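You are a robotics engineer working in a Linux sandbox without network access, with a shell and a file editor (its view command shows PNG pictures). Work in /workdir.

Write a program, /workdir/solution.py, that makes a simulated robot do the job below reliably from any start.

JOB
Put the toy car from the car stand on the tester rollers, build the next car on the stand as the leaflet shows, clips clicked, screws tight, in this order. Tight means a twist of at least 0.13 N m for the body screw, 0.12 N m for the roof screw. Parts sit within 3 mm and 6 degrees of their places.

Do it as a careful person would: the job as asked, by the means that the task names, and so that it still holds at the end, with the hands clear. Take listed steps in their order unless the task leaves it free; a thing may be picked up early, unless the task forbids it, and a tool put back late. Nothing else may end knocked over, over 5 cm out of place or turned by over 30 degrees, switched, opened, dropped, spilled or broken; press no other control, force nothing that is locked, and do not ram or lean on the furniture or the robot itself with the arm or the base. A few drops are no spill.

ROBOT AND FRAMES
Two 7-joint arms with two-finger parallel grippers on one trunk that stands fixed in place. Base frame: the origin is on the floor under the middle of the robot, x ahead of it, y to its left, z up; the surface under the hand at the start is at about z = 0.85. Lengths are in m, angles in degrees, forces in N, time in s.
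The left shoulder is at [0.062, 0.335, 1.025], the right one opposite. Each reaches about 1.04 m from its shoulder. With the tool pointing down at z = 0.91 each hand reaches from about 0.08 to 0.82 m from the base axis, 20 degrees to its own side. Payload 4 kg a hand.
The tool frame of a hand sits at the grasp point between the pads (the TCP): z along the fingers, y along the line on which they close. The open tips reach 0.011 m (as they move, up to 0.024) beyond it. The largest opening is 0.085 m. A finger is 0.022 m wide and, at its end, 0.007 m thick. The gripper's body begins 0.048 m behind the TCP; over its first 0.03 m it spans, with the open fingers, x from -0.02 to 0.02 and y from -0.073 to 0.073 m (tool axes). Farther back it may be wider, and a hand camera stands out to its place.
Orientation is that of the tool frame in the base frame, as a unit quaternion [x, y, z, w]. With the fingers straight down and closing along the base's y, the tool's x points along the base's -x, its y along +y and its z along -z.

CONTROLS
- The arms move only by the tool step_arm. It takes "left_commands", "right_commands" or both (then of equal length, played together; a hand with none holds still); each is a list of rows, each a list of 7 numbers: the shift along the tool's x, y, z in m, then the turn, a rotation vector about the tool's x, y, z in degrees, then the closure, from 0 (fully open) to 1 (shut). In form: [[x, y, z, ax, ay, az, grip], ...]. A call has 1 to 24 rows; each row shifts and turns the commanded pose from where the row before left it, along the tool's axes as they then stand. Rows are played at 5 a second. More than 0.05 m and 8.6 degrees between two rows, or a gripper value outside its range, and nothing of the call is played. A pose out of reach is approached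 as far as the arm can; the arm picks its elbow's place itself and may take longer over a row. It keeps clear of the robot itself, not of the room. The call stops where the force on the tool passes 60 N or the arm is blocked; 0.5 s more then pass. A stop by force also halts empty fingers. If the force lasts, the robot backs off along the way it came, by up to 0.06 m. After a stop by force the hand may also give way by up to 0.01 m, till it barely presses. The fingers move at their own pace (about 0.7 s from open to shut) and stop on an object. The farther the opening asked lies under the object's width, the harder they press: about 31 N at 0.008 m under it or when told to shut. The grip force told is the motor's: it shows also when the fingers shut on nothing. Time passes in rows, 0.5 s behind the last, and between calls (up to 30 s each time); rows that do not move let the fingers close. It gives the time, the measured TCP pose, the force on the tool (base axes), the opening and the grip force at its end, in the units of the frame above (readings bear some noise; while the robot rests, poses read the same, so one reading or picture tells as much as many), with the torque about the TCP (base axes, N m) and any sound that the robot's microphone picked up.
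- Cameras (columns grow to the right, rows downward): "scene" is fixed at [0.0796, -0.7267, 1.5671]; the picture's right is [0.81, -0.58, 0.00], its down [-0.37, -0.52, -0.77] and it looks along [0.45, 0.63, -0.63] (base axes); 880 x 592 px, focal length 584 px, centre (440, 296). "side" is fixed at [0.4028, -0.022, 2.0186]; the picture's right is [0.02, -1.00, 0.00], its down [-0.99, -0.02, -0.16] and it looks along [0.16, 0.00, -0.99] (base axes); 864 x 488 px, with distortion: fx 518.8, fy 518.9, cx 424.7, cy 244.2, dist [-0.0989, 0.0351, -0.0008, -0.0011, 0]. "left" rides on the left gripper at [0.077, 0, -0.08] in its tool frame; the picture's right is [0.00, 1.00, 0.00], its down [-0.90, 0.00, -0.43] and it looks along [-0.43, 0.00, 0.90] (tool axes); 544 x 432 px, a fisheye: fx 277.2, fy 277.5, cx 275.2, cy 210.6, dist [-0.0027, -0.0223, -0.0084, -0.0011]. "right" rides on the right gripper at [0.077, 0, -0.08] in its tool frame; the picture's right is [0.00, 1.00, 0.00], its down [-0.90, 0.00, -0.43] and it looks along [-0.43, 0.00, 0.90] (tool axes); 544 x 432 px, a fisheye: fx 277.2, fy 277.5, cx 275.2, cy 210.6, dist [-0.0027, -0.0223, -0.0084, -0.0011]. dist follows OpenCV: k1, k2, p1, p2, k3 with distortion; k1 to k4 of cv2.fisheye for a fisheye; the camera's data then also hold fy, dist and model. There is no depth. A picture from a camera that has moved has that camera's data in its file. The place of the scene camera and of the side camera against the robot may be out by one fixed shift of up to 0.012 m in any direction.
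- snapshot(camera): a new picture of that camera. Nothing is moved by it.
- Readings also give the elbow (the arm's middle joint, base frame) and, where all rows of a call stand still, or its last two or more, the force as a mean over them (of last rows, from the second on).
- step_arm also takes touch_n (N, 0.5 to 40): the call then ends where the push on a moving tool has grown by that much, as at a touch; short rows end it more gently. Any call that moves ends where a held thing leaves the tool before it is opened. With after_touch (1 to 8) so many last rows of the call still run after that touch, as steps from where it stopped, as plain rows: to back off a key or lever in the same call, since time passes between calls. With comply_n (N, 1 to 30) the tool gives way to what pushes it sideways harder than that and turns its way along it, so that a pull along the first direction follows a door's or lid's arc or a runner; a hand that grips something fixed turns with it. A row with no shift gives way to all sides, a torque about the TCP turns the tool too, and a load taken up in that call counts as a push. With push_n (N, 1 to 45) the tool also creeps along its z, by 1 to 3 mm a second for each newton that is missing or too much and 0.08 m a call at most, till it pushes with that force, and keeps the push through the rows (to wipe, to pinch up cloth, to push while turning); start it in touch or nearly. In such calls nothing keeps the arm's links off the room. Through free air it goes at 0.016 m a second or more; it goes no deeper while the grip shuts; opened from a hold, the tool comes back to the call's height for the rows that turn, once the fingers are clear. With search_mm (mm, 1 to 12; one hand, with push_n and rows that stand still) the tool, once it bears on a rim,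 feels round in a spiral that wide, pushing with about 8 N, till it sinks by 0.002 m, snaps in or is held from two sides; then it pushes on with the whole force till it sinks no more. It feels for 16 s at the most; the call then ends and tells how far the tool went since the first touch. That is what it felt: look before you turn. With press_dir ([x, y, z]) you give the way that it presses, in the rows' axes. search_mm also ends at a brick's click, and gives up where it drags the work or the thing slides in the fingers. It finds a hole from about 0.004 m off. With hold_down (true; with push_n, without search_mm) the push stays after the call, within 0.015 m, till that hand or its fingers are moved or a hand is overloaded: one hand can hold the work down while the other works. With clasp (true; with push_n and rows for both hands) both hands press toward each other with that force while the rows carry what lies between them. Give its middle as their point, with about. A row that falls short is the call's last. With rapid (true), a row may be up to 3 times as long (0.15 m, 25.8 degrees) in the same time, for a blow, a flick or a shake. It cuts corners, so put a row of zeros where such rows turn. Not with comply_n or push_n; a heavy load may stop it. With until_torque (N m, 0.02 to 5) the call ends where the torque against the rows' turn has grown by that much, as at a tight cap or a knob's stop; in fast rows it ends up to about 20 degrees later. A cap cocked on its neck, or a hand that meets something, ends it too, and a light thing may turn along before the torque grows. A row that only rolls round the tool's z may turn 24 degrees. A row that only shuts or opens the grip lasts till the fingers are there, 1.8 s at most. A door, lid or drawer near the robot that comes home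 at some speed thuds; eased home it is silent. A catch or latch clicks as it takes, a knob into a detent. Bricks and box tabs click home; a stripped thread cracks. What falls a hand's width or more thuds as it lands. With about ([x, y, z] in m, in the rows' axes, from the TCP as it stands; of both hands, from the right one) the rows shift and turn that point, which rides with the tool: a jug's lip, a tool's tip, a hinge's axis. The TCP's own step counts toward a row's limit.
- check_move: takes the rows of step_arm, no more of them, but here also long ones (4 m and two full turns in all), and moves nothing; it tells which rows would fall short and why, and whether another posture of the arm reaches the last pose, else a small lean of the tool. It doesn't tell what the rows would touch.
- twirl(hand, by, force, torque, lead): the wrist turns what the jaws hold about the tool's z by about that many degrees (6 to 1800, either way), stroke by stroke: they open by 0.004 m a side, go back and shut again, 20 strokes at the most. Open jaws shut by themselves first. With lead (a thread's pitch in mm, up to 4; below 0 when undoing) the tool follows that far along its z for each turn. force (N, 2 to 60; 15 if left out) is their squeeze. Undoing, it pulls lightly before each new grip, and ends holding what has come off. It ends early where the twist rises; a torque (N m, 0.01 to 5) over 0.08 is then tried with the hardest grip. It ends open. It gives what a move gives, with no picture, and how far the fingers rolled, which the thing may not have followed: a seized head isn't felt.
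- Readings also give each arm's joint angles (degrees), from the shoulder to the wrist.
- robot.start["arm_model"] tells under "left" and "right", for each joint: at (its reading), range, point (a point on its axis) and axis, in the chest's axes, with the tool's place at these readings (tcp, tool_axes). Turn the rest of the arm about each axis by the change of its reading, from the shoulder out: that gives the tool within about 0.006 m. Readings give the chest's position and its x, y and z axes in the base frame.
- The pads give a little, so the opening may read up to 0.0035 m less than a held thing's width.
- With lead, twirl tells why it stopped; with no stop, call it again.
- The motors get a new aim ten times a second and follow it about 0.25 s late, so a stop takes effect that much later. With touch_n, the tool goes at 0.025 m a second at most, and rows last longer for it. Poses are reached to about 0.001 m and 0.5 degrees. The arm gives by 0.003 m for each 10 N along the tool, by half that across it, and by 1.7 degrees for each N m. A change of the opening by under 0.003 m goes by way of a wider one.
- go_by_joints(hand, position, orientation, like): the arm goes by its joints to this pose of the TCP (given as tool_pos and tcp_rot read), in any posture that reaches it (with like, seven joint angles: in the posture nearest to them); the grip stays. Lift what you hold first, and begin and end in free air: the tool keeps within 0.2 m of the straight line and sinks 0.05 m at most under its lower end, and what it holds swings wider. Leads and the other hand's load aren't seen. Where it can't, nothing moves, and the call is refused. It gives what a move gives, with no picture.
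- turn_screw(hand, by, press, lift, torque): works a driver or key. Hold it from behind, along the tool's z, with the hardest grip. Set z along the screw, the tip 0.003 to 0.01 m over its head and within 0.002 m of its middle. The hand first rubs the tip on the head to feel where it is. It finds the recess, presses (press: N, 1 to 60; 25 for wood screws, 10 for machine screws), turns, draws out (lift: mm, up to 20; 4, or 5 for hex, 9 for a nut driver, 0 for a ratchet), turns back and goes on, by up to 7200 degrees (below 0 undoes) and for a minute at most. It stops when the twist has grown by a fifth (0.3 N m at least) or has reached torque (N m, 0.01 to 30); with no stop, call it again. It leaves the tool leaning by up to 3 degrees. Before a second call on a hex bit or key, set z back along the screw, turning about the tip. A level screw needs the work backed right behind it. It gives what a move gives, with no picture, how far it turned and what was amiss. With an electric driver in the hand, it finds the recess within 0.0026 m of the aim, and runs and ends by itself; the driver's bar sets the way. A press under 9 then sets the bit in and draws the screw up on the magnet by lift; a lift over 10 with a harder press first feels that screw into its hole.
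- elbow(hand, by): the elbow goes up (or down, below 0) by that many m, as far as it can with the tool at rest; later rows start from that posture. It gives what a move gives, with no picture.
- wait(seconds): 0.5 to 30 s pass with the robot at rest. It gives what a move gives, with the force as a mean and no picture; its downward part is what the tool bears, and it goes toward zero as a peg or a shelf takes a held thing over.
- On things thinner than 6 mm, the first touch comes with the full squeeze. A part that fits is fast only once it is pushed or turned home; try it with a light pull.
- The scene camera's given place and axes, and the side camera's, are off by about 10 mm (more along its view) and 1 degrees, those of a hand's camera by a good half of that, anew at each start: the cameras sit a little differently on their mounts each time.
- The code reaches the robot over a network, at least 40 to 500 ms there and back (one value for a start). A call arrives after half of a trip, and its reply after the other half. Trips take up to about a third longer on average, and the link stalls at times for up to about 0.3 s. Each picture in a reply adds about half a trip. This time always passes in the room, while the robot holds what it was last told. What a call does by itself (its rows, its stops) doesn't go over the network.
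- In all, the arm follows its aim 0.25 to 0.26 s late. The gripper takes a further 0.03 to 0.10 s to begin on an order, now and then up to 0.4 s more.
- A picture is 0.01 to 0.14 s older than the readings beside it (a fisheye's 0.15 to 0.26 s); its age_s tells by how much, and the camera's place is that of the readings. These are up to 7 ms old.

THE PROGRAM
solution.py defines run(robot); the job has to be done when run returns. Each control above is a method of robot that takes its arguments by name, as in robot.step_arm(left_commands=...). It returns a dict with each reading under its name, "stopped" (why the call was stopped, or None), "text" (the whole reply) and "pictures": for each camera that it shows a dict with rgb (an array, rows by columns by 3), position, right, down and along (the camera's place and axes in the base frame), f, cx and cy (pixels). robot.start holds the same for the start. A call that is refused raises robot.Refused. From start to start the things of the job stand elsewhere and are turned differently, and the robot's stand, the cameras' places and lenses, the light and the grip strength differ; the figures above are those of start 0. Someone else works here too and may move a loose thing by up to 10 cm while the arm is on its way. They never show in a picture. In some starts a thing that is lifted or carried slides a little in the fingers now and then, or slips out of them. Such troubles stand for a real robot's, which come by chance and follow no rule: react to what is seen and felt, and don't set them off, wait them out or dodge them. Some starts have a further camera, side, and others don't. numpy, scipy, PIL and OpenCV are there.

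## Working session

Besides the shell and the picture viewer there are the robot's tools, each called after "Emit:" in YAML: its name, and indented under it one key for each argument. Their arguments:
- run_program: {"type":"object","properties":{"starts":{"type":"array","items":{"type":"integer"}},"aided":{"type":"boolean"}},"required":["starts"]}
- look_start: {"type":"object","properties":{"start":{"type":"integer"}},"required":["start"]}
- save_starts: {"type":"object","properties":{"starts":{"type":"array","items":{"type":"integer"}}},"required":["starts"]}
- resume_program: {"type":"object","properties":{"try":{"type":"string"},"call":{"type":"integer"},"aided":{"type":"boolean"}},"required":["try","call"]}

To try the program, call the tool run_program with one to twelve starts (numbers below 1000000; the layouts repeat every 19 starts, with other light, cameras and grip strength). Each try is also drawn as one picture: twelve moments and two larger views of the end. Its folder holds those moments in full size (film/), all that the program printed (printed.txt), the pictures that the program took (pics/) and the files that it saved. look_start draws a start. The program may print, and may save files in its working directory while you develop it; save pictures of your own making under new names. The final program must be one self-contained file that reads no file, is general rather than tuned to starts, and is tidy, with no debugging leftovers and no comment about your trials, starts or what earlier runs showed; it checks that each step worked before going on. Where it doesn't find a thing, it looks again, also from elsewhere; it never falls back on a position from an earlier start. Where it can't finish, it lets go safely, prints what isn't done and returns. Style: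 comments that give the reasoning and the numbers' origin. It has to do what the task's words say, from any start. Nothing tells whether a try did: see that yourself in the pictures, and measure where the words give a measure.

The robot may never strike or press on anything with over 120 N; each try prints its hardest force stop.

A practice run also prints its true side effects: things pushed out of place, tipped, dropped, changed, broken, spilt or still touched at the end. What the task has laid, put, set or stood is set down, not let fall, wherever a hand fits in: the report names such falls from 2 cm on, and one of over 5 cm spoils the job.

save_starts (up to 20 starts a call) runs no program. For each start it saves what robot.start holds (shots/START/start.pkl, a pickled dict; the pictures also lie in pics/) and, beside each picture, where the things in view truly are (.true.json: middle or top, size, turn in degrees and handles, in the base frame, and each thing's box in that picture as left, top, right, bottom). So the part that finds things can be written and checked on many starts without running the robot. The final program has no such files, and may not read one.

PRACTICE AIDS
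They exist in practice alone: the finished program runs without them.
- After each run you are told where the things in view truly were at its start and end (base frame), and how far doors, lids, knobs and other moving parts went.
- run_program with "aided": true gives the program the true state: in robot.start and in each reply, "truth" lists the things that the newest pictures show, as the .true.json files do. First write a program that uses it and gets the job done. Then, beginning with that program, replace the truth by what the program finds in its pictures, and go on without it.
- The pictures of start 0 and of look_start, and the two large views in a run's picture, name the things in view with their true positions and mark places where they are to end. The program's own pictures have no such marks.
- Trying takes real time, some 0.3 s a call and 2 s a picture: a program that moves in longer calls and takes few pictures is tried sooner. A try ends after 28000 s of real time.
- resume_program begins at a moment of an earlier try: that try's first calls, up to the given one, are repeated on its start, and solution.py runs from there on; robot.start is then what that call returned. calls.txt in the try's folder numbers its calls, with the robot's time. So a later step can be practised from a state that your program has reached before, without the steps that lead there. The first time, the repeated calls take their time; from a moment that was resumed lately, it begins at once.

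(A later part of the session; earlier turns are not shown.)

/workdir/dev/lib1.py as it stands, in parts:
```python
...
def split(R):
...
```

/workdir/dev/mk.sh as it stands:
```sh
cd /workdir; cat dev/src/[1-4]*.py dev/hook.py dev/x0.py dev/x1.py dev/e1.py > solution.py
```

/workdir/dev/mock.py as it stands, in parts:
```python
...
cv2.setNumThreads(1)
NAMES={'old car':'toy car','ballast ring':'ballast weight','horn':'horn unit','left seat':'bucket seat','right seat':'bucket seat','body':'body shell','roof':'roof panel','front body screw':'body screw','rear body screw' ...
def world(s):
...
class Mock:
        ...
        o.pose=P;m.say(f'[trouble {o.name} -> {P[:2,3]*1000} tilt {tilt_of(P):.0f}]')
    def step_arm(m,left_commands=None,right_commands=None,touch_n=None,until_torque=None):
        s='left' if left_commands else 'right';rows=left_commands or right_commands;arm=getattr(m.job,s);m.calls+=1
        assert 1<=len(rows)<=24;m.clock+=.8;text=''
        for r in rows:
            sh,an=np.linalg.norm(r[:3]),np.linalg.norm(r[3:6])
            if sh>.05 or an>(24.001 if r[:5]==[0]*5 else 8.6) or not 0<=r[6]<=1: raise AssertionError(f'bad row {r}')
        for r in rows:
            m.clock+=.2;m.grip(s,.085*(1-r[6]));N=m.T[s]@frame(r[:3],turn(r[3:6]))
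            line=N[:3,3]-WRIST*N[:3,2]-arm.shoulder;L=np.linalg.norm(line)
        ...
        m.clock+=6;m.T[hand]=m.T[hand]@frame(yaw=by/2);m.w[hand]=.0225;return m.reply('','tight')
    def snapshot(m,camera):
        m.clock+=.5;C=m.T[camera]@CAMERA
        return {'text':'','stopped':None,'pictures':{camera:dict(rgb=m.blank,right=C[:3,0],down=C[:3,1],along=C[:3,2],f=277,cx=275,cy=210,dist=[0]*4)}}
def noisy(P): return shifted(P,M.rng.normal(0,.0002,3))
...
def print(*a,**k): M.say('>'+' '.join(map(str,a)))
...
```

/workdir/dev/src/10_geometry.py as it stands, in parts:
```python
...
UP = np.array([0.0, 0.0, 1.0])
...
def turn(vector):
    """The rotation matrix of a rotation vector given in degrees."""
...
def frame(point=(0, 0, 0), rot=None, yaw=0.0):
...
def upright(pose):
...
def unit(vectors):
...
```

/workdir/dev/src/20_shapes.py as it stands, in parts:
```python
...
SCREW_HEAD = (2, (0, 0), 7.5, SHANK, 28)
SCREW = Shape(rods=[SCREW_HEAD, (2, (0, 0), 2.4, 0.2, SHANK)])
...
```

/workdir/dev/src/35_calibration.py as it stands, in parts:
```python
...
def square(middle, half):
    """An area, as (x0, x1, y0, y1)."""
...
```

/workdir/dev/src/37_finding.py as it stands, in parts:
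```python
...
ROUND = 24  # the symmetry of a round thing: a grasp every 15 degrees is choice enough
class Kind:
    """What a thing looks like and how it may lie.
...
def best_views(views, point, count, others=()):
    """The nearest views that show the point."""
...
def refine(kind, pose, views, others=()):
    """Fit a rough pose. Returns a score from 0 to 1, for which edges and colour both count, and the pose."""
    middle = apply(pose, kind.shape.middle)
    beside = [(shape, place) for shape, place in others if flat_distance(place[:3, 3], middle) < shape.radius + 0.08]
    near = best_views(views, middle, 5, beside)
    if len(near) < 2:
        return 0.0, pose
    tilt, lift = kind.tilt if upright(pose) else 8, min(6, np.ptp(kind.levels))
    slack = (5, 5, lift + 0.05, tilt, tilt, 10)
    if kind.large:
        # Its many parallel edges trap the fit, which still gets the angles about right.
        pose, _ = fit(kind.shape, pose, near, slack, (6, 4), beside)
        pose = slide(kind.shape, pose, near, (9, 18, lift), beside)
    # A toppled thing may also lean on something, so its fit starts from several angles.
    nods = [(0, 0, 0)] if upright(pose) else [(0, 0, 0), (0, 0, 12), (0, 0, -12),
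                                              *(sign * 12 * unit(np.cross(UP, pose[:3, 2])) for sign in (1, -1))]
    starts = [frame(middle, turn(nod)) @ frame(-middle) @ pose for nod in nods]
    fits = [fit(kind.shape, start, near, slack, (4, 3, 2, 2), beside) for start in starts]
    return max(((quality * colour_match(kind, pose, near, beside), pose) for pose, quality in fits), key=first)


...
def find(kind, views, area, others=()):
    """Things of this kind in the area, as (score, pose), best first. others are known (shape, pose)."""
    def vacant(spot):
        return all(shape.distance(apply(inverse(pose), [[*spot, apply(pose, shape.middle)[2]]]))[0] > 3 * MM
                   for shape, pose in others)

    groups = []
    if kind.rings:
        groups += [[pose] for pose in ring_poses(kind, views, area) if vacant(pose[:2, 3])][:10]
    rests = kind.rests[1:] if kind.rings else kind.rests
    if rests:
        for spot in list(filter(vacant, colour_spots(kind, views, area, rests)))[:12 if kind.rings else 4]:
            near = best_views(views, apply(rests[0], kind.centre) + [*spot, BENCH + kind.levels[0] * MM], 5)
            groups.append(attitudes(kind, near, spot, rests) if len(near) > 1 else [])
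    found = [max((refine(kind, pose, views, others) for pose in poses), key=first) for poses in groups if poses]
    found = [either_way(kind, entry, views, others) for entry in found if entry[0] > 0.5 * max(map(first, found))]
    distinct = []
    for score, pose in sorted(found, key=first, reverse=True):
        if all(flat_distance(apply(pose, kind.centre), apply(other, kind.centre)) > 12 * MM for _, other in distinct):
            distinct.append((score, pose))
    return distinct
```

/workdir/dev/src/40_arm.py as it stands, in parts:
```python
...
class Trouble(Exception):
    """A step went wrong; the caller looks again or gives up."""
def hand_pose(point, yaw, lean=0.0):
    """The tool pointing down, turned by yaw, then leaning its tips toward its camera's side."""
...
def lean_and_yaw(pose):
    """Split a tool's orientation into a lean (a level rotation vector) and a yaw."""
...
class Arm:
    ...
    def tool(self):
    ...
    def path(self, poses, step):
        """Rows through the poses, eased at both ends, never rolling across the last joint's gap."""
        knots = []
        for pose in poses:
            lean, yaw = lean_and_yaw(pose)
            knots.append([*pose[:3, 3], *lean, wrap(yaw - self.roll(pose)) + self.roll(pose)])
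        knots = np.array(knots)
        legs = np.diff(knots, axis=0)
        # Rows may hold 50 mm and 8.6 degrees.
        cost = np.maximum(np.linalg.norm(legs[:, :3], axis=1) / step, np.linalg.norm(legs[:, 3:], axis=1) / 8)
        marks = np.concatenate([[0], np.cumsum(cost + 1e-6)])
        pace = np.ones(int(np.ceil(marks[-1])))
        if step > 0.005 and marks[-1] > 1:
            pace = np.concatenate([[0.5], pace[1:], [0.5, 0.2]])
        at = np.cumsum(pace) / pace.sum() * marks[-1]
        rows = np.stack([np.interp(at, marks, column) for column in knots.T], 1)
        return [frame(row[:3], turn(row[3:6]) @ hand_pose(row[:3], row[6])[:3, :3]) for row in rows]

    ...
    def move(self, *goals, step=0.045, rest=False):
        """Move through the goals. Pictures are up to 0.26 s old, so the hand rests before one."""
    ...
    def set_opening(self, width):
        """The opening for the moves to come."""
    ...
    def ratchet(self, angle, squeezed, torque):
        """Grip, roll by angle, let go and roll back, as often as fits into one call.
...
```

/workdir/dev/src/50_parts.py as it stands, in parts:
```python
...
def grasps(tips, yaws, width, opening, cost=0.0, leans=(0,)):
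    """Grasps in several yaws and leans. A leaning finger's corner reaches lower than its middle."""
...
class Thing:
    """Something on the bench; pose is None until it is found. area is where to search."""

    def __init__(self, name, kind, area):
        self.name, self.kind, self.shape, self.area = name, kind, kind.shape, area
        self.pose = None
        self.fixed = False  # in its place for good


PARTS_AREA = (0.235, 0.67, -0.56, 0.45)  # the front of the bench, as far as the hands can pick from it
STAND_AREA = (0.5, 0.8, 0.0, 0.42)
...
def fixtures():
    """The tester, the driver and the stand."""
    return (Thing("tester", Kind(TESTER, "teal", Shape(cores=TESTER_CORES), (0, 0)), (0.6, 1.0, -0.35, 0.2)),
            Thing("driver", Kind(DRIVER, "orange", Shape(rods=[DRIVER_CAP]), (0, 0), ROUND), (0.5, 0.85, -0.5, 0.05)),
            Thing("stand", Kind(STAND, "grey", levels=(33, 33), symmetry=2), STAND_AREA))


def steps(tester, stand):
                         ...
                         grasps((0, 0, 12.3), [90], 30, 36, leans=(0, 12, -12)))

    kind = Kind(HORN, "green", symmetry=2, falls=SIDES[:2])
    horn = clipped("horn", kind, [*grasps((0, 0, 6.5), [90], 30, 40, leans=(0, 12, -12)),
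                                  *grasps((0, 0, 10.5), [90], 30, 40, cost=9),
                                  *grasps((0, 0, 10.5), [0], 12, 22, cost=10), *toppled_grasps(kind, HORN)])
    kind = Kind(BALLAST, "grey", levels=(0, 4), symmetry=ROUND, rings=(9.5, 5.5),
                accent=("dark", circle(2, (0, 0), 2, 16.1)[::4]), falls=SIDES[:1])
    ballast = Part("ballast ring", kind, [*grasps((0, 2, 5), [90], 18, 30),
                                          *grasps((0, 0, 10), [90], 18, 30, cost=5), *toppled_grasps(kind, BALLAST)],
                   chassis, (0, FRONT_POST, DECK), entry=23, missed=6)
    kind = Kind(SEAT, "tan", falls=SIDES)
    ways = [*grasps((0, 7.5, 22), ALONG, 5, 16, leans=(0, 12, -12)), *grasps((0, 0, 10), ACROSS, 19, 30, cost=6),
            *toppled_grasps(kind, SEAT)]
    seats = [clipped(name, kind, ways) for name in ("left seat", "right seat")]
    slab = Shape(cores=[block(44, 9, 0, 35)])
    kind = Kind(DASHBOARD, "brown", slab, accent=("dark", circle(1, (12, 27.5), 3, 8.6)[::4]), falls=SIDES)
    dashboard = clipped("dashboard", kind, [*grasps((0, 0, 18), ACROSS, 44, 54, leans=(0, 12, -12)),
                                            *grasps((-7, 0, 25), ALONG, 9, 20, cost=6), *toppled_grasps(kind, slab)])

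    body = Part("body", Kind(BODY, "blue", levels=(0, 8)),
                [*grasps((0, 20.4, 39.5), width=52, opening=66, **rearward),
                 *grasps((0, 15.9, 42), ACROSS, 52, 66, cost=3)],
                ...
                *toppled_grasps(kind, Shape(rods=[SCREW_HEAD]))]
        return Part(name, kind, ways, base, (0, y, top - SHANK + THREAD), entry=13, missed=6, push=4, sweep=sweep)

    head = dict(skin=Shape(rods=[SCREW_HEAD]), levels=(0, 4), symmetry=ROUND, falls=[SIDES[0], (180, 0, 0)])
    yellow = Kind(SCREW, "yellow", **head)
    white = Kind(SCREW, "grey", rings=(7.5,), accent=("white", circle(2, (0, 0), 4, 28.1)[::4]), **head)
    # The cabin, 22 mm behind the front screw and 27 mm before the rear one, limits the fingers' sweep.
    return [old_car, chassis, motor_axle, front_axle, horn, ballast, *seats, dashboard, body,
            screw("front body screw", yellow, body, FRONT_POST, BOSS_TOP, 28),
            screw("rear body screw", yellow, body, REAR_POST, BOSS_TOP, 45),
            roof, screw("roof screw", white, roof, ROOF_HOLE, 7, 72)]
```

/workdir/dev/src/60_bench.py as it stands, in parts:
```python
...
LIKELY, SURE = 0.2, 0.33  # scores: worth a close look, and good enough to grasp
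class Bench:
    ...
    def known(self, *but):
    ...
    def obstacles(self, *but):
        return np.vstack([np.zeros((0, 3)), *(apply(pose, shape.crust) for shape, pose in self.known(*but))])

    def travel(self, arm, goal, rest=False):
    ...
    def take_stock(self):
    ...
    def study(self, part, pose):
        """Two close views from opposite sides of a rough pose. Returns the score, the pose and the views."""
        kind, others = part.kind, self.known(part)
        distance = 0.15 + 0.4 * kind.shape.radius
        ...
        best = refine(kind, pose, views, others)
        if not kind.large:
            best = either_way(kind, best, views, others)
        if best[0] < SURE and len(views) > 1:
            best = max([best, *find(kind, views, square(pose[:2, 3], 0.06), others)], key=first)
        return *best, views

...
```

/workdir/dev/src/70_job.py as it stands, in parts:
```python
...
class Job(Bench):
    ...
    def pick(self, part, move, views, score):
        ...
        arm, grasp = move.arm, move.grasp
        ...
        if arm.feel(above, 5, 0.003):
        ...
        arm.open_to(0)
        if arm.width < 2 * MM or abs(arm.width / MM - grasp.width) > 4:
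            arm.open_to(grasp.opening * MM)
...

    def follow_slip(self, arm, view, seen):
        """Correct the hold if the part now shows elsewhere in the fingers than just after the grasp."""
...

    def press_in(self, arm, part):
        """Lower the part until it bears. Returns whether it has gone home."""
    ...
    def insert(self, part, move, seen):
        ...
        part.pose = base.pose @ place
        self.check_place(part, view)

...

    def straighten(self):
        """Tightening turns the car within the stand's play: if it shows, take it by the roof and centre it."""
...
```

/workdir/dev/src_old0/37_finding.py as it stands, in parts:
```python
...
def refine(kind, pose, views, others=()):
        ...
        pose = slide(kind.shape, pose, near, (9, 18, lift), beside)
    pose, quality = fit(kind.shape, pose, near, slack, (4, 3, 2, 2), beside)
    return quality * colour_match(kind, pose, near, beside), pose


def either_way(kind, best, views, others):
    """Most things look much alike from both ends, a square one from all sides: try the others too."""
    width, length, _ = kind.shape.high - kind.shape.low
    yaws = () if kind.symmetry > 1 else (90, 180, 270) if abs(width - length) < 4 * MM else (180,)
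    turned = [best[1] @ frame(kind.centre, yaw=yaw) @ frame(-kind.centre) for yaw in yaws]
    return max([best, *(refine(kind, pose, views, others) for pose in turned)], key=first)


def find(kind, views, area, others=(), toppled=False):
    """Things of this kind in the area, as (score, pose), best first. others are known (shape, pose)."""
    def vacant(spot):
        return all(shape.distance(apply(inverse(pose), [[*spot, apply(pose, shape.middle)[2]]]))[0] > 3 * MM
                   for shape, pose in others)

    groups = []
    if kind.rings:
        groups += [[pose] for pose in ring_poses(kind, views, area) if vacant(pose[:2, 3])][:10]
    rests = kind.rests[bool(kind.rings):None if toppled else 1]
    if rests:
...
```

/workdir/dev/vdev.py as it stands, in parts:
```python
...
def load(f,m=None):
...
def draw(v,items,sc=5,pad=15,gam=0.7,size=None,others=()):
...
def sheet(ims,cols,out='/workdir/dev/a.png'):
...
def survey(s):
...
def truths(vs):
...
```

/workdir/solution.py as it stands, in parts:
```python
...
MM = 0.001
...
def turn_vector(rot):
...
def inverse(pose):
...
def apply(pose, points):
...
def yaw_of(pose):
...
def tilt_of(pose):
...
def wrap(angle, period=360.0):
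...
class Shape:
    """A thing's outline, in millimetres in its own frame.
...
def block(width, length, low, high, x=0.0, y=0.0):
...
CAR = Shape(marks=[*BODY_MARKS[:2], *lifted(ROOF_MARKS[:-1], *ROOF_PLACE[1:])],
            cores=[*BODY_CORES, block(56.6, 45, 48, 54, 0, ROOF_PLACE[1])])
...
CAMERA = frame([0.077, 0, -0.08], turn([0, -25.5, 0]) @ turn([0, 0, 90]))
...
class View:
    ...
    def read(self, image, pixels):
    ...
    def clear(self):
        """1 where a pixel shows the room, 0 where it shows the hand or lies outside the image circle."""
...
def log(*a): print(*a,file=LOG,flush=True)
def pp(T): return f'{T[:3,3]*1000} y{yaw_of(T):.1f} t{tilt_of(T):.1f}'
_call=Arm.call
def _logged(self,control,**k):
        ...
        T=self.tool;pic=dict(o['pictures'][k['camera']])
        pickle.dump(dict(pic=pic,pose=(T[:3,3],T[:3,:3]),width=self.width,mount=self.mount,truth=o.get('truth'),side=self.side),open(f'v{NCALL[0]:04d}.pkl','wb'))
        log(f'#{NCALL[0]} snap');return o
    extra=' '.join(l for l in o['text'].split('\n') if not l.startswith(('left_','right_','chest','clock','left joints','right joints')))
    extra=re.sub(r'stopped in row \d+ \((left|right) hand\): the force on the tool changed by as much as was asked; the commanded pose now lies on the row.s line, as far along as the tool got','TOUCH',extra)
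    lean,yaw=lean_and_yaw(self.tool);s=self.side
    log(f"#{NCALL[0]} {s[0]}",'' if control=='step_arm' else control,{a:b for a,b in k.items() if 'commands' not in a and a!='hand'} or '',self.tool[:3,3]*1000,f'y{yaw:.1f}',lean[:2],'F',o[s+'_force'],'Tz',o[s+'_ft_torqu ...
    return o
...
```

```bash
cd /workdir; python3 - <<'E'
def sub(f,a,b):
    s=open(f).read(); assert s.count(a)==1,(f,a,s.count(a)); open(f,'w').write(s.replace(a,b))
sub('dev/src/40_arm.py','''        # Rows may hold 50 mm and 8.6 degrees.
        cost = np.maximum(np.linalg.norm(legs[:, :3], axis=1) / step, np.linalg.norm(legs[:, 3:], axis=1) / 8)
''','''        # Rows may hold 50 mm and 8.6 degrees. On a leaning hand, lean and yaw partly add up.
        lean, yaw = np.linalg.norm(legs[:, 3:6], axis=1), np.abs(legs[:, 6])
        cost = np.maximum(np.linalg.norm(legs[:, :3], axis=1) / step, np.sqrt(lean ** 2 + yaw ** 2 + 1.2 * lean * yaw) / 8.2)
''')
p='dev/src/50_parts.py'
sub(p,'''    """Something on the bench; pose is None until it is found. area is where to search."""

    def __init__(self, name, kind, area):
        self.name, self.kind, self.shape, self.area = name, kind, kind.shape, area
''','''    """Something on the bench; pose is None until it is found.

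    area: where to search for it. room: what the hands keep out of, if that is more than its shape.
    """

    def __init__(self, name, kind, area, room=None):
        self.name, self.kind, self.shape, self.area = name, kind, kind.shape, area
        self.room = room or kind.shape
''')
sub(p,"(0, 0), ROUND), (0.5, 0.85, -0.5, 0.05)),","(0, 0), ROUND), (0.5, 0.85, -0.5, 0.05),\n                  Shape(cores=[block(66, 66, 0, 220)])),")
sub('dev/src/60_bench.py','''        return np.vstack([np.zeros((0, 3)), *(apply(pose, shape.crust) for shape, pose in self.known(*but))])
''','''        return np.vstack([np.zeros((0, 3)), *(apply(thing.pose, thing.room.crust) for thing in self.things
                                              if thing.pose is not None and thing not in but)])
''')
sub('dev/src/70_job.py',"abs(arm.width / MM - grasp.width) > 4:","abs(arm.width / MM - grasp.width) > 5:")
E
cat > dev/hook2.py <<'E'

# ---- dev hooks: logging and picture saving
import pickle, time, re, sys, traceback
np.set_printoptions(suppress=True,precision=1,linewidth=200)
LOG=open('log.txt','w');NCALL=[0];TRUTH={};T0=time.time();JOB=[None];CLK=[0]
NAMES={'old car':'toy car','ballast ring':'ballast weight','horn':'horn unit','left seat':'bucket seat','right seat':'bucket seat','body':'body shell','roof':'roof panel','front body screw':'body screw','rear body screw':'body screw'}
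def log(*a): print(*a,file=LOG,flush=True)
def pp(T): return f'{T[:3,3]*1000} y{yaw_of(T):.1f}'+(f' t{tilt_of(T):.1f}' if tilt_of(T)>.25 else '')
def vs(name,shape,T):
    c=apply(T,shape.middle);xs=TRUTH.get(NAMES.get(name,name))
    if not xs: return ''
    x=min(xs,key=lambda x:np.linalg.norm(np.array(x.get('centre',x.get('top')))-c));p=np.array(x.get('centre',x.get('top')))
    return f" <true-est {(p-c)@T[:3,:3]*1000} y{wrap(x.get('yaw',0)-yaw_of(T)):.0f} t{x.get('tilt',0)}>"
_call=Arm.call
def _logged(self,control,**k):
    o=_call(self,control,**k);NCALL[0]+=1;CLK[0]=o.get('clock',CLK[0])
    if o.get('truth') and control=='snapshot':
        t=o['truth'];t=t['things'] if isinstance(t,dict) else t;TRUTH.clear()
        for x in t: TRUTH.setdefault(x['name'],[]).append(x)
    if control=='snapshot':
        T=self.tool;pic=dict(o['pictures'][k['camera']]);J=JOB[0]
        pickle.dump(dict(pic=pic,pose=(T[:3,3],T[:3,:3]),width=self.width,mount=np.eye(4) if self.mount is None else self.mount,truth=o.get('truth'),side=self.side,
            state=J and {t.name:(t.pose,t.fixed) for t in [*J.things,J.stand]},load=self.load and self.load.name,hold=self.hold,by=[f.name for f in traceback.extract_stack()[-6:-2]]),open(f'v{NCALL[0]:04d}.pkl','wb'))
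        log(f'#{NCALL[0]} snap');return o
    extra=' '.join(l for l in o['text'].split('\n') if not l.startswith(('left_','right_','chest','clock','left joints','right joints')))
    extra=re.sub(r'stopped in row \d+ \((left|right) hand\): the force on the tool changed by as much as was asked; the commanded pose now lies on the row.s line, as far along as the tool got','TOUCH',extra)
    lean,yaw=lean_and_yaw(self.tool);s=self.side
    log(f"#{NCALL[0]} {CLK[0]:.0f}s {s[0]}",'' if control=='step_arm' else control,{a:b for a,b in k.items() if 'commands' not in a and a!='hand'} or '',self.tool[:3,3]*1000,f'y{yaw:.1f}',lean[:2],'F',o[s+'_force'],'Tz',o[s+'_ft_torque'][2],'w',round(self.width*1000,1),o[s+'_grip_force'],extra)
    return o
Arm.call=_logged
_fit,_cm,_find,_cal=fit,colour_match,find,calibrate
def fit(shape,pose,views,*a,**k):
    T,q=_fit(shape,pose,views,*a,**k);who=sys._getframe(1).f_code.co_name
    if who!='<listcomp>' and who!='refine':
        name=[t.name for t in [*JOB[0].things,JOB[0].stand] if t.shape is shape][0];D=inverse(pose)@T
        log(f'  FIT {who} {name} q{q:.2f} moved {(apply(D,shape.middle)-shape.middle)*1000} r{turn_vector(D[:3,:3])}'+vs(name,shape,T))
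    return T,q
def colour_match(*a):
    m=_cm(*a);who=sys._getframe(1).f_code.co_name
    if who in('confirm','check_place'): log(f'  COL {who} {m:.2f}')
    return m
def find(kind,*a,**k):
    f=_find(kind,*a,**k);name=[t.name for t in [*JOB[0].things,JOB[0].stand] if t.kind is kind][0]
    log('  FIND',name,' | '.join(f'{s:.2f} {pp(T)}' for s,T in f[:3]));return f
def calibrate(v):
    M,n=_cal(v);log('  MOUNT',CAMERA[:3,:3]@M[:3,3]*1000,n);return M,n
def wrapm(cls,name,after=None,before=None):
    f=getattr(cls,name)
    def g(self,*a,**k):
        if before: before(self,*a,**k)
        r=f(self,*a,**k)
        if after: after(self,r,*a,**k)
        return r
    setattr(cls,name,g)
wrapm(Job,'run',before=lambda J:JOB.__setitem__(0,J),after=lambda J,r:log('END',CLK[0],'s real',round(time.time()-T0)))
wrapm(Job,'do',before=lambda J,p:log(f'== {p.name} at #{NCALL[0]} {CLK[0]:.0f}s real {time.time()-T0:.0f}'))
wrapm(Job,'straighten',before=lambda J:log(f'== straighten at #{NCALL[0]}',pp(inverse(J.stand.pose)@J.parts[1].pose)),after=lambda J,r:log('  CAR',pp(inverse(J.stand.pose)@J.parts[1].pose),'stand',pp(J.stand.pose)))
wrapm(Bench,'study',after=lambda J,r,p,g:log(f'  STUDY {p.name} {r[0]:.2f} {pp(r[1])} from {pp(inverse(g)@r[1])} n{len(r[2])}'+vs(p.name,p.shape,r[1])))
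wrapm(Job,'plan',after=lambda J,m,p:log(f'  PLAN {m.arm.side} g{p.grasps.index(m.grasp)} c{m.cost:.1f}','final' if m.final else 'RELAY '+pp(m.end)))
wrapm(Job,'press_in',after=lambda J,r,A,p:log(f'  PRESS {p.name} {r}',(inverse(p.goal)@A.tool@A.hold)[:3,3]*1000,A.heard))
wrapm(Job,'follow_slip',before=lambda J,A,v,s:(setattr(A,'h0',A.hold),log('  HOLD'+vs(A.load.name,A.load.shape,v.tool@A.hold))),after=lambda J,r,A,v,s:A.h0 is A.hold or log('  SLIP',pp(inverse(A.h0)@A.hold)))
_ti=Trouble.__init__
def _t(self,*a): _ti(self,*a);log('  TROUBLE',*a)
Trouble.__init__=_t
_run=run
def run(robot):
    try: _run(robot)
    except Exception: log(traceback.format_exc());print(traceback.format_exc()[-400:])
E
cat > dev/e2.py <<'E'
def run(robot):
    A=Arm(robot,'left');A.move(hand_pose((0.45,0.3,1.05),200));A.set_opening(0.02);A.move(A.aim)
    for a in (56,56,90,144): print(A.ratchet(a,0.012,0.08),CLK[0],lean_and_yaw(A.tool)[1])
E
cat dev/src/*.py dev/hook2.py dev/e2.py > solution.py; echo 'cd /workdir; cat dev/src/*.py dev/hook2.py > solution.py' > dev/mk.sh
```

```text
(no output)
```

Emit:
run_program:
  starts: [0]
  aided: true

```text
start 0: the program ran to its end; ended at 36 s after 7 calls; force stops 0; side effects: none; picture: runs/018_start0/film.png
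truly, at the start (base frame, m): toy car middle [0.637, 0.192, 0.915], turned -35.0 degrees; tester rollers top [0.835, -0.115, 0.899], turned -90.0 degrees; chassis middle [0.399, -0.015, 0.878], turned 0.0 degrees; ballast weight middle [0.45, -0.439, 0.858], turned -114.0 degrees; body shell middle [0.491, -0.315, 0.88], turned 0.0 degrees; front axle middle [0.489, -0.11, 0.878], turned 0.0 degrees; motor axle middle [0.489, -0.175, 0.879], turned 0.0 degrees; dashboard middle [0.399, -0.311, 0.871], turned 0.0 degrees; horn unit middle [0.384, -0.129, 0.862], turned 122.0 degrees; bucket seat middle [0.333, -0.438, 0.867], turned 118.0 degrees; bucket seat middle [0.33, -0.224, 0.867], turned -88.0 degrees; roof panel middle [0.399, -0.373, 0.869], turned 0.0 degrees; body screw middle [0.522, 0.258, 0.864], turned -124.0 degrees; body screw middle [0.311, -0.084, 0.864], turned 29.0 degrees; roof screw middle [0.532, -0.011, 0.868], turned 21.0 degrees; motor axle right wheel middle [0.452, -0.171, 0.873], turned to 0.0 degrees (shut 0.0, open 360.0)
truly, at the end (base frame, m): toy car middle [0.637, 0.192, 0.915], turned -35.0 degrees; tester rollers top [0.835, -0.115, 0.899], turned -90.0 degrees; chassis middle [0.399, -0.015, 0.878], turned 0.0 degrees; ballast weight middle [0.45, -0.439, 0.858], turned -114.0 degrees; body shell middle [0.491, -0.315, 0.88], turned 0.0 degrees; front axle middle [0.489, -0.11, 0.878], turned 0.0 degrees; motor axle middle [0.489, -0.175, 0.879], turned 0.0 degrees; dashboard middle [0.399, -0.311, 0.871], turned 0.0 degrees; horn unit middle [0.384, -0.129, 0.862], turned 122.0 degrees; bucket seat middle [0.333, -0.438, 0.867], turned 118.0 degrees; bucket seat middle [0.33, -0.224, 0.867], turned -88.0 degrees;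 roof panel middle [0.399, -0.373, 0.869], turned 0.0 degrees; body screw middle [0.522, 0.258, 0.864], turned -124.0 degrees; body screw middle [0.311, -0.084, 0.864], turned 29.0 degrees; roof screw middle [0.532, -0.011, 0.868], turned 21.0 degrees; front right wheel middle [0.579, 0.173, 0.897], turned to -0.0 degrees (shut 0.0, open 360.0)
truly, parts that move: motor axle right wheel turns from 0 (shut) to 360 (open) degrees: 0 at the start, 0 to 0 on the way, 0 at the end; front right wheel turns from 0 (shut) to 360 (open) degrees: -0 at the start, -0 to -0 on the way, -0 at the end
112 14.7 -160.07696680320507
112 21.3 -160.07696680320507
180 29.8 -159.96413105133524
144 35.6 -159.96413105133524
```

```bash
cd /workdir; cat > dev/t6.py <<'E'
exec(open('/workdir/dev/vdev.py').read())
import time
cv2.setNumThreads(1)
NAMES={'old car':'toy car','ballast ring':'ballast weight','horn':'horn unit','left seat':'bucket seat','right seat':'bucket seat','body':'body shell','roof':'roof panel','front body screw':'body screw','rear body screw':'body screw'}
class R: start={s+k:v for s in('left','right') for k,v in(('_tool_pos',[0,0,1]),('_tcp_rot',[0,1,0,0]))}
for s in map(int,sys.argv[1:]):
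    V=survey(s);tr=truths(V);c=tr['toy car'][0];tr['toy car']=[frame([c[0,3],c[1,3],.8903],yaw=-35)]
    tr['tester']=[frame([c[0,3]+.198,c[1,3]-.307,.85],yaw=-90)];tr['driver']=[frame([c[0,3]+.049,c[1,3]-.457,.85])]
    B=Bench(R);B.overview=V;t=time.time();B.take_stock();o=f'{s} {time.time()-t:.0f}s'
    for th in B.things:
        if th.pose is None: o+=f' | {th.name} NONE';continue
        E=min((inverse(G)@th.pose for G in tr[NAMES.get(th.name,th.name)]),key=lambda E:np.linalg.norm(E[:3,3]))
        y=wrap(yaw_of(E),360/th.kind.symmetry) if th.kind.symmetry<9 else 0
        if np.linalg.norm(E[:3,3])>.002 or abs(y)>5 or tilt_of(th.pose)>3: o+=f' | {th.name} {np.round(E[:3,3]*1000)} y{y:.0f} t{tilt_of(th.pose):.0f}'
    print(o,flush=True)
E
(python3 dev/t6.py 19 20 21 22 23 24 25 26 27 28 > /tmp/a.txt 2>&1 &  python3 dev/t6.py 29 30 31 32 33 34 35 36 37 > /tmp/b.txt 2>&1; wait); cat /tmp/a.txt /tmp/b.txt | cut -c1-400
```

```text
Still running in the background as job /tmp/bash_jobs.1000/7482d0287b9f (pid 4574).
```

```bash
cat /tmp/a.txt /tmp/b.txt | cut -c1-400
```

```text
19 44s | tester NONE | driver NONE | old car [ 4. -3.  2.] y-6 t0 | right seat [-9. -0.  7.] y180 t89 | dashboard [ 0. -2.  0.] y1 t0
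20 44s | tester NONE | driver NONE | old car [170.  12.  -9.] y29 t0 | dashboard [ 0. -2. -0.] y0 t0
21 51s | tester NONE | driver NONE
22 69s | tester NONE | driver NONE | old car NONE
23 76s | tester NONE | driver NONE | left seat [-1. -0. -1.] y6 t0
24 75s | tester NONE | driver NONE | dashboard [-0. -2. -2.] y-180 t0
25 71s | tester NONE | driver NONE | old car NONE
26 64s | tester NONE | driver NONE | chassis [-1.  0. 10.] y1 t4 | dashboard [-14.  -2.  21.] y1 t91
27 58s | driver [-2. -2. -0.] y0 t0 | ballast ring [ 2. -1.  1.] y0 t0 | rear body screw [15. -2.  4.] y0 t73
28 64s | ballast ring [-350. -110.   13.] y0 t94 | dashboard [ 1. -2. -1.] y0 t0
29 48s
30 48s | chassis [ 1. -0.  4.] y0 t5 | horn [-1. -1. -2.] y1 t0 | dashboard [-0. -2. -0.] y0 t0
31 59s | driver [-2. -2. -0.] y0 t0 | dashboard [ 0. -3. -1.] y-1 t0
32 73s | driver [-3. -1. -0.] y0 t0 | dashboard [ 0. -3. -1.] y180 t0
33 70s | driver [-3.  0. -0.] y0 t0 | chassis [-0. -2.  9.] y-1 t6 | dashboard [ 0. -3.  0.] y0 t0
34 78s | driver [ 4.  1. -0.] y0 t0 | chassis [ 0. -1.  4.] y-0 t3 | dashboard [ 0. -1. -2.] y0 t0
35 75s | driver [-3.  2. -0.] y0 t0 | dashboard [-0. -3. -1.] y0 t0
36 67s | driver NONE | right seat [-1. -0. -1.] y5 t0
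37 64s | dashboard [ 1. -3.  1.] y-0 t0
```

```bash
cd /workdir; python3 - <<'E'
def sub(f,a,b):
    s=open(f).read(); assert s.count(a)==1,(f,a,s.count(a)); open(f,'w').write(s.replace(a,b))
f='dev/src/37_finding.py'
s=open(f).read()
i=s.index("    # A toppled thing may also lean");k=s.index("def find(kind")
s=s[:i]+'''    pose, quality = fit(kind.shape, pose, near, slack, (4, 3, 2, 2), beside)
    # Few things lie toppled, and with so many more poses to choose from one fits by chance.
    return quality * colour_match(kind, pose, near, beside) * (1 if upright(pose) else 0.8), pose


def either_way(kind, best, views, others):
    """Try the poses that a fit confuses with the best one.

    Most things look much alike from both ends, a square one from all sides.
    A toppled one may lie askew or lean on something.
    """
    pose = best[1]
    width, length, _ = kind.shape.high - kind.shape.low
    yaws = () if kind.symmetry > 1 else (90, 180, 270) if abs(width - length) < 4 * MM else (180,)
    turns = [(0, 0, yaw) for yaw in yaws]
    if not upright(pose):
        turns += [angle * axis for angle in (-15, 15) for axis in (pose[2, :3], unit(np.cross(UP, pose[2, :3])))]
    starts = [pose @ frame(kind.centre, turn(vector)) @ frame(-kind.centre) for vector in turns]
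    return max([best, *(refine(kind, start, views, others) for start in starts)], key=first)


'''+s[k:]
s=s.replace("for entry in found if entry[0] > 0.5 * max(map(first, found))]","for entry in found if entry[0] > 0.6 * max(map(first, found))]")
open(f,'w').write(s)
b='dev/src/60_bench.py'
sub(b,'''        if not kind.large:
            best = either_way(kind, best, views, others)
        if best[0] < SURE and len(views) > 1:
            best = max([best, *find(kind, views, square(pose[:2, 3], 0.06), others)], key=first)
''','''        if len(views) > 1 and not kind.large:
            # From afar a small part can be taken for the same part turned or toppled.
            anew = find(kind, views, square(apply(pose, kind.centre), 0.03), others)
            best = max([either_way(kind, best, views, others), *anew], key=first)
''')
E
cat > dev/t7.py <<'E'
exec(open('/workdir/dev/t6.py').read().split('for s in map')[0])
V=survey(27);B=Bench(R);k=B.parts[10].kind
ims=[]
for skin in (Shape(rods=[SCREW_HEAD]),None):
    k=Kind(SCREW,'yellow',skin,(0,4),ROUND,falls=[SIDES[0],(180,0,0)])
    t=time.time();f=find(k,V,square((.54,.183),.04));print([(round(s,2),pp(T),T[:3,2]) for s,T in f],time.time()-t)
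    for v in best_views(V,np.array([.54,.183,.865]),4): ims.append(draw(v,[(SCREW,f[0][1])],size=300))
sheet(ims,4)
V=survey(28);t=time.time();print([(round(s,2),pp(T)) for s,T in find(B.parts[5].kind,V,PARTS_AREA)],time.time()-t)
E
python3 dev/t7.py
```

```text
[(np.float64(0.52), '[540.06 196.31 867.86] yaw 0.67 tilt 104.03', array([-0.01, -0.97, -0.24]))] 1.8324506282806396
[(np.float64(0.52), '[540.08 196.23 868.12] yaw -0.34 tilt 104.87', array([-0.01, -0.97, -0.26]))] 0.5367898941040039
[(np.float64(0.45), '[458.57 199.71 849.41] yaw 1.80 tilt 0.00'), (np.float64(0.35), '[ 529.27 -221.31  866.07] yaw 178.44 tilt 95.56'), (np.float64(0.33), '[ 651.53 -484.5   856.77] yaw 131.13 tilt 94.22'), (np.float64(0.32), '[ 453.64 -171.39  856.17] yaw 1.22 tilt 0.00'), (np.float64(0.31), '[ 658.96 -446.08  867.42] yaw -177.04 tilt 87.14'), (np.float64(0.3), '[ 455.58 -205.62  866.09] yaw -7.07 tilt 85.74'), (np.float64(0.29), '[398.98 -93.89 854.33] yaw 3.88 tilt 0.00'), (np.float64(0.29), '[ 652.43 -494.53  876.1 ] yaw 103.28 tilt 91.48'), (np.float64(0.28), '[398.96   0.45 854.33] yaw -3.90 tilt 0.00')] 6.346513509750366
```

View /workdir/dev/a.png

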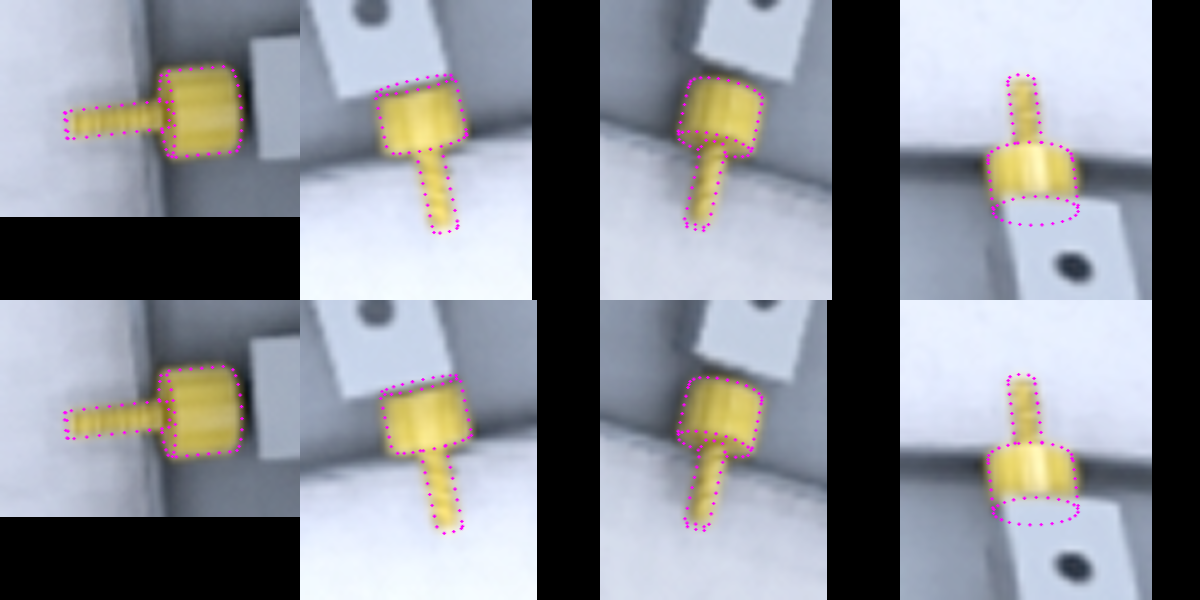

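```bash
cd /workdir; python3 dev/mock.py 27 | cut -c1-400; sh dev/mk.sh
```

```text
== 27 clock 1033 calls 312 cpu 32: horn:l g3 c15 0s | rear body screw:r g4 c10 relay->[546. 314.] t90 4s | rear body screw:r g5 c10 relay->[546. 291.] t0 1s | >all parts are fitted
```

Emit:
run_program:
  starts: [38,39,40,41,42,43,44,45,46,47,48,49]
  aided: true

```text
start 38: the simulator could not run this start; take another

start 39: the program did not end by itself; ended at 88 s after 47 calls; force stops 0; side effects: none; picture: runs/019_start39/film.png
truly, at the start (base frame, m): toy car middle [0.637, 0.292, 0.915], turned -35.0 degrees; tester rollers top [0.835, -0.015, 0.899], turned -90.0 degrees; chassis middle [0.399, 0.085, 0.878], turned 0.0 degrees; ballast weight middle [0.319, 0.184, 0.858], turned -151.0 degrees; body shell middle [0.491, -0.215, 0.88], turned 0.0 degrees; front axle middle [0.489, -0.01, 0.878], turned 0.0 degrees; motor axle middle [0.489, -0.075, 0.879], turned 0.0 degrees; dashboard middle [0.38, -0.107, 0.871], turned -151.0 degrees; horn unit middle [0.463, 0.208, 0.858], turned 4.0 degrees; bucket seat middle [0.321, -0.124, 0.867], turned -172.0 degrees; bucket seat middle [0.322, -0.267, 0.867], turned -118.0 degrees; roof panel middle [0.399, -0.273, 0.869], turned 0.0 degrees; body screw middle [0.328, -0.019, 0.864], turned 15.0 degrees; body screw middle [0.466, 0.261, 0.864], turned -140.0 degrees; roof screw middle [0.527, 0.099, 0.868], turned -51.0 degrees; direction switch middle [0.665, -0.165, 1.039], slid to -0.005 (shut -0.005, open 0.005)
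truly, at the end (base frame, m): toy car middle [0.637, 0.292, 0.915], turned -35.0 degrees; tester rollers top [0.835, -0.015, 0.899], turned -90.0 degrees; chassis middle [0.399, 0.085, 0.878], turned 0.0 degrees; ballast weight middle [0.319, 0.184, 0.858], turned -151.0 degrees; body shell middle [0.491, -0.215, 0.88], turned 0.0 degrees; front axle middle [0.489, -0.01, 0.878], turned 0.0 degrees; motor axle middle [0.489, -0.075, 0.879], turned 0.0 degrees; dashboard middle [0.38, -0.107, 0.871], turned -151.0 degrees; horn unit middle [0.463, 0.208, 0.858], turned 4.0 degrees; bucket seat middle [0.321, -0.124, 0.867], turned -172.0 degrees; bucket seat middle [0.322, -0.267, 0.867], turned -118.0 degrees; roof panel middle [0.399, -0.273, 0.869], turned 0.0 degrees; body screw middle [0.328, -0.019, 0.864], turned 15.0 degrees; body screw middle [0.466, 0.261, 0.864], turned -140.0 degrees; roof screw middle [0.527, 0.099, 0.868], turned -51.0 degrees; direction switch middle [0.665, -0.165, 1.039], slid to -0.005 (shut -0.005, open 0.005)
truly, parts that move: direction switch slides from -5 (shut) to 5 (open) mm: -5 at the start, -5 to -5 on the way, -5 at the end; front right wheel turns from 0 (shut) to 360 (open) degrees: -0 at the start, -0 to -0 on the way, -0 at the end; front axle right wheel turns from 0 (shut) to 360 (open) degrees: 0 at the start, 0 to 0 on the way, 0 at the end; motor axle left wheel turns from 0 (shut) to 360 (open) degrees: 0 at the start, 0 to 0 on the way, 0 at the end; motor axle right wheel turns from 0 (shut) to 360 (open) degrees: 0 at the start, 0 to 0 on the way, 0 at the end; front axle left wheel turns from 0 (shut) to 360 (open) degrees: 0 at the start, 0 to 0 on the way, 0 at the end

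start 40: the simulator could not run this start; take another

start 41: the simulator could not run this start; take another

start 42: the program ran to its end; ended at 1958 s after 665 calls; force stops 0; side effects: none; picture: runs/019_start42/film.png
truly, at the start (base frame, m): toy car middle [0.587, 0.242, 0.915], turned -35.0 degrees; tester rollers top [0.785, -0.065, 0.899], turned -90.0 degrees; chassis middle [0.349, 0.035, 0.878], turned 0.0 degrees; ballast weight middle [0.333, -0.243, 0.862], turned -2.0 degrees; body shell middle [0.441, -0.265, 0.88], turned 0.0 degrees; front axle middle [0.439, -0.06, 0.878], turned 0.0 degrees; motor axle middle [0.439, -0.125, 0.879], turned 0.0 degrees; dashboard middle [0.268, -0.214, 0.867], turned 122.0 degrees; horn unit middle [0.473, -0.012, 0.862], turned 172.0 degrees; bucket seat middle [0.347, -0.39, 0.867], turned -67.0 degrees; bucket seat middle [0.266, -0.28, 0.867], turned -87.0 degrees; roof panel middle [0.349, -0.323, 0.869], turned 0.0 degrees; body screw middle [0.496, -0.058, 0.864], turned 170.0 degrees; body screw middle [0.45, 0.188, 0.864], turned -62.0 degrees; roof screw middle [0.435, -0.091, 0.868], turned 8.0 degrees; direction switch middle [0.615, -0.215, 1.039], slid to -0.005 (shut -0.005, open 0.005)
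truly, at the end (base frame, m): toy car middle [0.785, -0.064, 0.934], turned -90.0 degrees; tester rollers top [0.785, -0.065, 0.899], turned -90.0 degrees; chassis middle [0.587, 0.244, 0.902], turned -35.0 degrees; ballast weight middle [0.57, 0.22, 0.9], turned -55.0 degrees; body shell middle [0.588, 0.245, 0.916], turned -36.0 degrees; front axle middle [0.559, 0.204, 0.902], turned 145.0 degrees; motor axle middle [0.614, 0.283, 0.903], turned -35.0 degrees; dashboard middle [0.581, 0.236, 0.91], turned -36.0 degrees; horn unit middle [0.587, 0.245, 0.901], turned 145.0 degrees; bucket seat middle [0.587, 0.268, 0.91], turned -36.0 degrees; bucket seat middle [0.609, 0.252, 0.91], turned -36.0 degrees; roof panel middle [0.598, 0.259, 0.941], turned -35.0 degrees; body screw middle [0.57, 0.22, 0.925], turned -35.0 degrees; body screw middle [0.625, 0.298, 0.925], turned 30.0 degrees; roof screw middle [0.602, 0.264, 0.942], turned -166.0 degrees; motor axle right wheel middle [0.587, 0.307, 0.897], turned to 7.5 degrees (shut 0.0, open 360.0)
truly, parts that move: direction switch slides from -5 (shut) to 5 (open) mm: -5 at the start, -5 to -5 on the way, -5 at the end; front right wheel turns from 0 (shut) to 360 (open) degrees: -0 at the start, -0 to -0 on the way, -0 at the end; front axle right wheel turns from 0 (shut) to 360 (open) degrees: 0 at the start, -0.9 to 0 on the way, -0.9 at the end; front axle left wheel turns from 0 (shut) to 360 (open) degrees: 0 at the start, -0.8 to 0 on the way, -0.8 at the end; motor axle right wheel turns from 0 (shut) to 360 (open) degrees: 0 at the start, -11 to 7.5 on the way, 7.5 at the end; motor axle left wheel turns from 0 (shut) to 360 (open) degrees: 0 at the start, -5.4 to 0 on the way, -4.7 at the end; start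 button slides from 0 (shut) to 3 (open) mm: -0 at the start, -0 to -0 on the way, -0 at the end
old car: it did not go in
motor axle: it slipped out of the fingers
motor axle: it slipped out of the fingers
horn: a finger came down on something
gave up: the car is not straight on its stand
all parts are fitted

start 43: the simulator could not run this start; take another

start 44: the program ran to its end; ended at 769 s after 264 calls; force stops 0; side effects: none; picture: runs/019_start44/film.png
truly, at the start (base frame, m): toy car middle [0.687, 0.292, 0.915], turned -35.0 degrees; tester rollers top [0.885, -0.015, 0.899], turned -90.0 degrees; chassis middle [0.449, 0.085, 0.878], turned 0.0 degrees; ballast weight middle [0.378, 0.043, 0.858], turned 155.0 degrees; body shell middle [0.541, -0.215, 0.88], turned 0.0 degrees; front axle middle [0.539, -0.01, 0.878], turned 0.0 degrees; motor axle middle [0.539, -0.075, 0.879], turned 0.0 degrees; dashboard middle [0.435, -0.074, 0.871], turned -97.0 degrees; horn unit middle [0.367, 0.141, 0.858], turned -56.0 degrees; bucket seat middle [0.42, -0.168, 0.871], turned -66.0 degrees; bucket seat middle [0.382, -0.085, 0.867], turned -134.0 degrees; roof panel middle [0.449, -0.273, 0.869], turned 0.0 degrees; body screw middle [0.596, 0.103, 0.864], turned 112.0 degrees; body screw middle [0.561, 0.352, 0.864], turned 65.0 degrees; roof screw middle [0.37, 0.082, 0.864], turned 18.0 degrees; front right wheel middle [0.629, 0.273, 0.897], turned to -0.0 degrees (shut 0.0, open 360.0)
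truly, at the end (base frame, m): toy car middle [0.885, -0.015, 0.934], turned -90.0 degrees; tester rollers top [0.885, -0.015, 0.899], turned -90.0 degrees; chassis middle [0.689, 0.293, 0.902], turned -36.0 degrees; ballast weight middle [0.378, 0.043, 0.858], turned 155.0 degrees; body shell middle [0.541, -0.215, 0.88], turned 0.0 degrees; front axle middle [0.66, 0.253, 0.902], turned 145.0 degrees; motor axle middle [0.716, 0.331, 0.903], turned -35.0 degrees; dashboard middle [0.435, -0.074, 0.871], turned -97.0 degrees; horn unit middle [0.689, 0.294, 0.901], turned -36.0 degrees; bucket seat middle [0.42, -0.168, 0.871], turned -66.0 degrees; bucket seat middle [0.382, -0.085, 0.867], turned -134.0 degrees; roof panel middle [0.449, -0.273, 0.869], turned 0.0 degrees; body screw middle [0.596, 0.103, 0.864], turned 112.0 degrees; body screw middle [0.561, 0.352, 0.864], turned 65.0 degrees; roof screw middle [0.37, 0.082, 0.864], turned 18.0 degrees; lot card middle [0.495, -0.505, 0.85], turned -86.0 degrees
truly, parts that move: front right wheel turns from 0 (shut) to 360 (open) degrees: -0 at the start, -0 to -0 on the way, -0 at the end; front axle right wheel turns from 0 (shut) to 360 (open) degrees: 0 at the start, -0.6 to 0 on the way, -0.6 at the end; motor axle right wheel turns from 0 (shut) to 360 (open) degrees: 0 at the start, 0 to 0.1 on the way, 0.1 at the end; direction switch slides from -5 (shut) to 5 (open) mm: -5 at the start, -5 to -5 on the way, -5 at the end; motor axle left wheel turns from 0 (shut) to 360 (open) degrees: 0 at the start, -0.1 to 0.1 on the way, 0.1 at the end; front axle left wheel turns from 0 (shut) to 360 (open) degrees: 0 at the start, 0 to 0 on the way, -0 at the end
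ballast ring: a finger came down on something
ballast ring: a finger came down on something
ballast ring: a finger came down on something
ballast ring: a finger came down on something
ballast ring: a finger came down on something
ballast ring: a finger came down on something
ballast ring: a finger came down on something
ballast ring: a finger came down on something
not done: ballast ring, left seat, right seat, dashboard, body, front body screw, rear body screw, roof, roof screw

start 45: the simulator could not run this start; take another

start 46: the simulator could not run this start; take another

start 47: the program ran to its end; ended at 948 s after 341 calls; force stops 0; side effects: none; picture: runs/019_start47/film.png
truly, at the start (base frame, m): toy car middle [0.637, 0.142, 0.915], turned -35.0 degrees; tester rollers top [0.835, -0.165, 0.899], turned -90.0 degrees; chassis middle [0.399, -0.065, 0.878], turned 0.0 degrees; ballast weight middle [0.458, 0.2, 0.858], turned 84.0 degrees; body shell middle [0.491, -0.365, 0.88], turned 0.0 degrees; front axle middle [0.489, -0.16, 0.878], turned 0.0 degrees; motor axle middle [0.489, -0.225, 0.879], turned 0.0 degrees; dashboard middle [0.451, -0.487, 0.867], turned -64.0 degrees; horn unit middle [0.419, -0.193, 0.862], turned -86.0 degrees; bucket seat middle [0.33, -0.452, 0.867], turned -16.0 degrees; bucket seat middle [0.319, -0.108, 0.867], turned -41.0 degrees; roof panel middle [0.399, -0.423, 0.869], turned 0.0 degrees; body screw middle [0.359, -0.224, 0.868], turned -25.0 degrees; body screw middle [0.53, -0.095, 0.868], turned 162.0 degrees; roof screw middle [0.533, 0.01, 0.868], turned -133.0 degrees; front right wheel middle [0.579, 0.123, 0.897], turned to -0.0 degrees (shut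 0.0, open 360.0)
truly, at the end (base frame, m): toy car middle [0.835, -0.165, 0.934], turned -90.0 degrees; tester rollers top [0.835, -0.165, 0.899], turned -90.0 degrees; chassis middle [0.638, 0.144, 0.902], turned -34.0 degrees; ballast weight middle [0.622, 0.12, 0.9], turned -13.0 degrees; body shell middle [0.491, -0.365, 0.88], turned 0.0 degrees; front axle middle [0.61, 0.104, 0.902], turned 145.0 degrees; motor axle middle [0.664, 0.183, 0.903], turned -34.0 degrees; dashboard middle [0.573, 0.079, 0.855], turned 113.0 degrees; horn unit middle [0.638, 0.145, 0.902], turned -34.0 degrees; bucket seat middle [0.637, 0.168, 0.91], turned -34.0 degrees; bucket seat middle [0.66, 0.152, 0.91], turned -34.0 degrees; roof panel middle [0.399, -0.423, 0.869], turned 0.0 degrees; body screw middle [0.359, -0.224, 0.868], turned -25.0 degrees; body screw middle [0.53, -0.095, 0.868], turned 162.0 degrees; roof screw middle [0.533, 0.01, 0.868], turned -133.0 degrees; car roof middle [0.61, -0.036, 0.853], turned -80.0 degrees
truly, parts that move: front right wheel turns from 0 (shut) to 360 (open) degrees: -0 at the start, -0 to -0 on the way, -0 at the end; rear right wheel turns from 0 (shut) to 360 (open) degrees: -0 at the start, -0 to -0 on the way, -0 at the end; front axle right wheel turns from 0 (shut) to 360 (open) degrees: 0 at the start, 0 to 0 on the way, -0 at the end; front axle left wheel turns from 0 (shut) to 360 (open) degrees: 0 at the start, 0 to 0 on the way, -0 at the end; front left wheel turns from 0 (shut) to 360 (open) degrees: 0.1 at the start, 0.1 to 0.1 on the way, 0.1 at the end; motor axle right wheel turns from 0 (shut) to 360 (open) degrees: 0 at the start, 0 to 0.1 on the way, 0.1 at the end; direction switch slides from -5 (shut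) to 5 (open) mm: -5 at the start, -5 to -5 on the way, -5 at the end; motor axle left wheel turns from 0 (shut) to 360 (open) degrees: 0 at the start, 0 to 0.1 on the way, 0.1 at the end
right seat: a pose is out of reach
right seat: a pose is out of reach
right seat: a pose is out of reach
dashboard: a pose is out of reach
  while putting it back: a pose is out of reach
gave up: a pose is out of reach
not done: dashboard, body, front body screw, rear body screw, roof, roof screw

start 48: the simulator could not run this start; take another

start 49: the simulator could not run this start; take another
```

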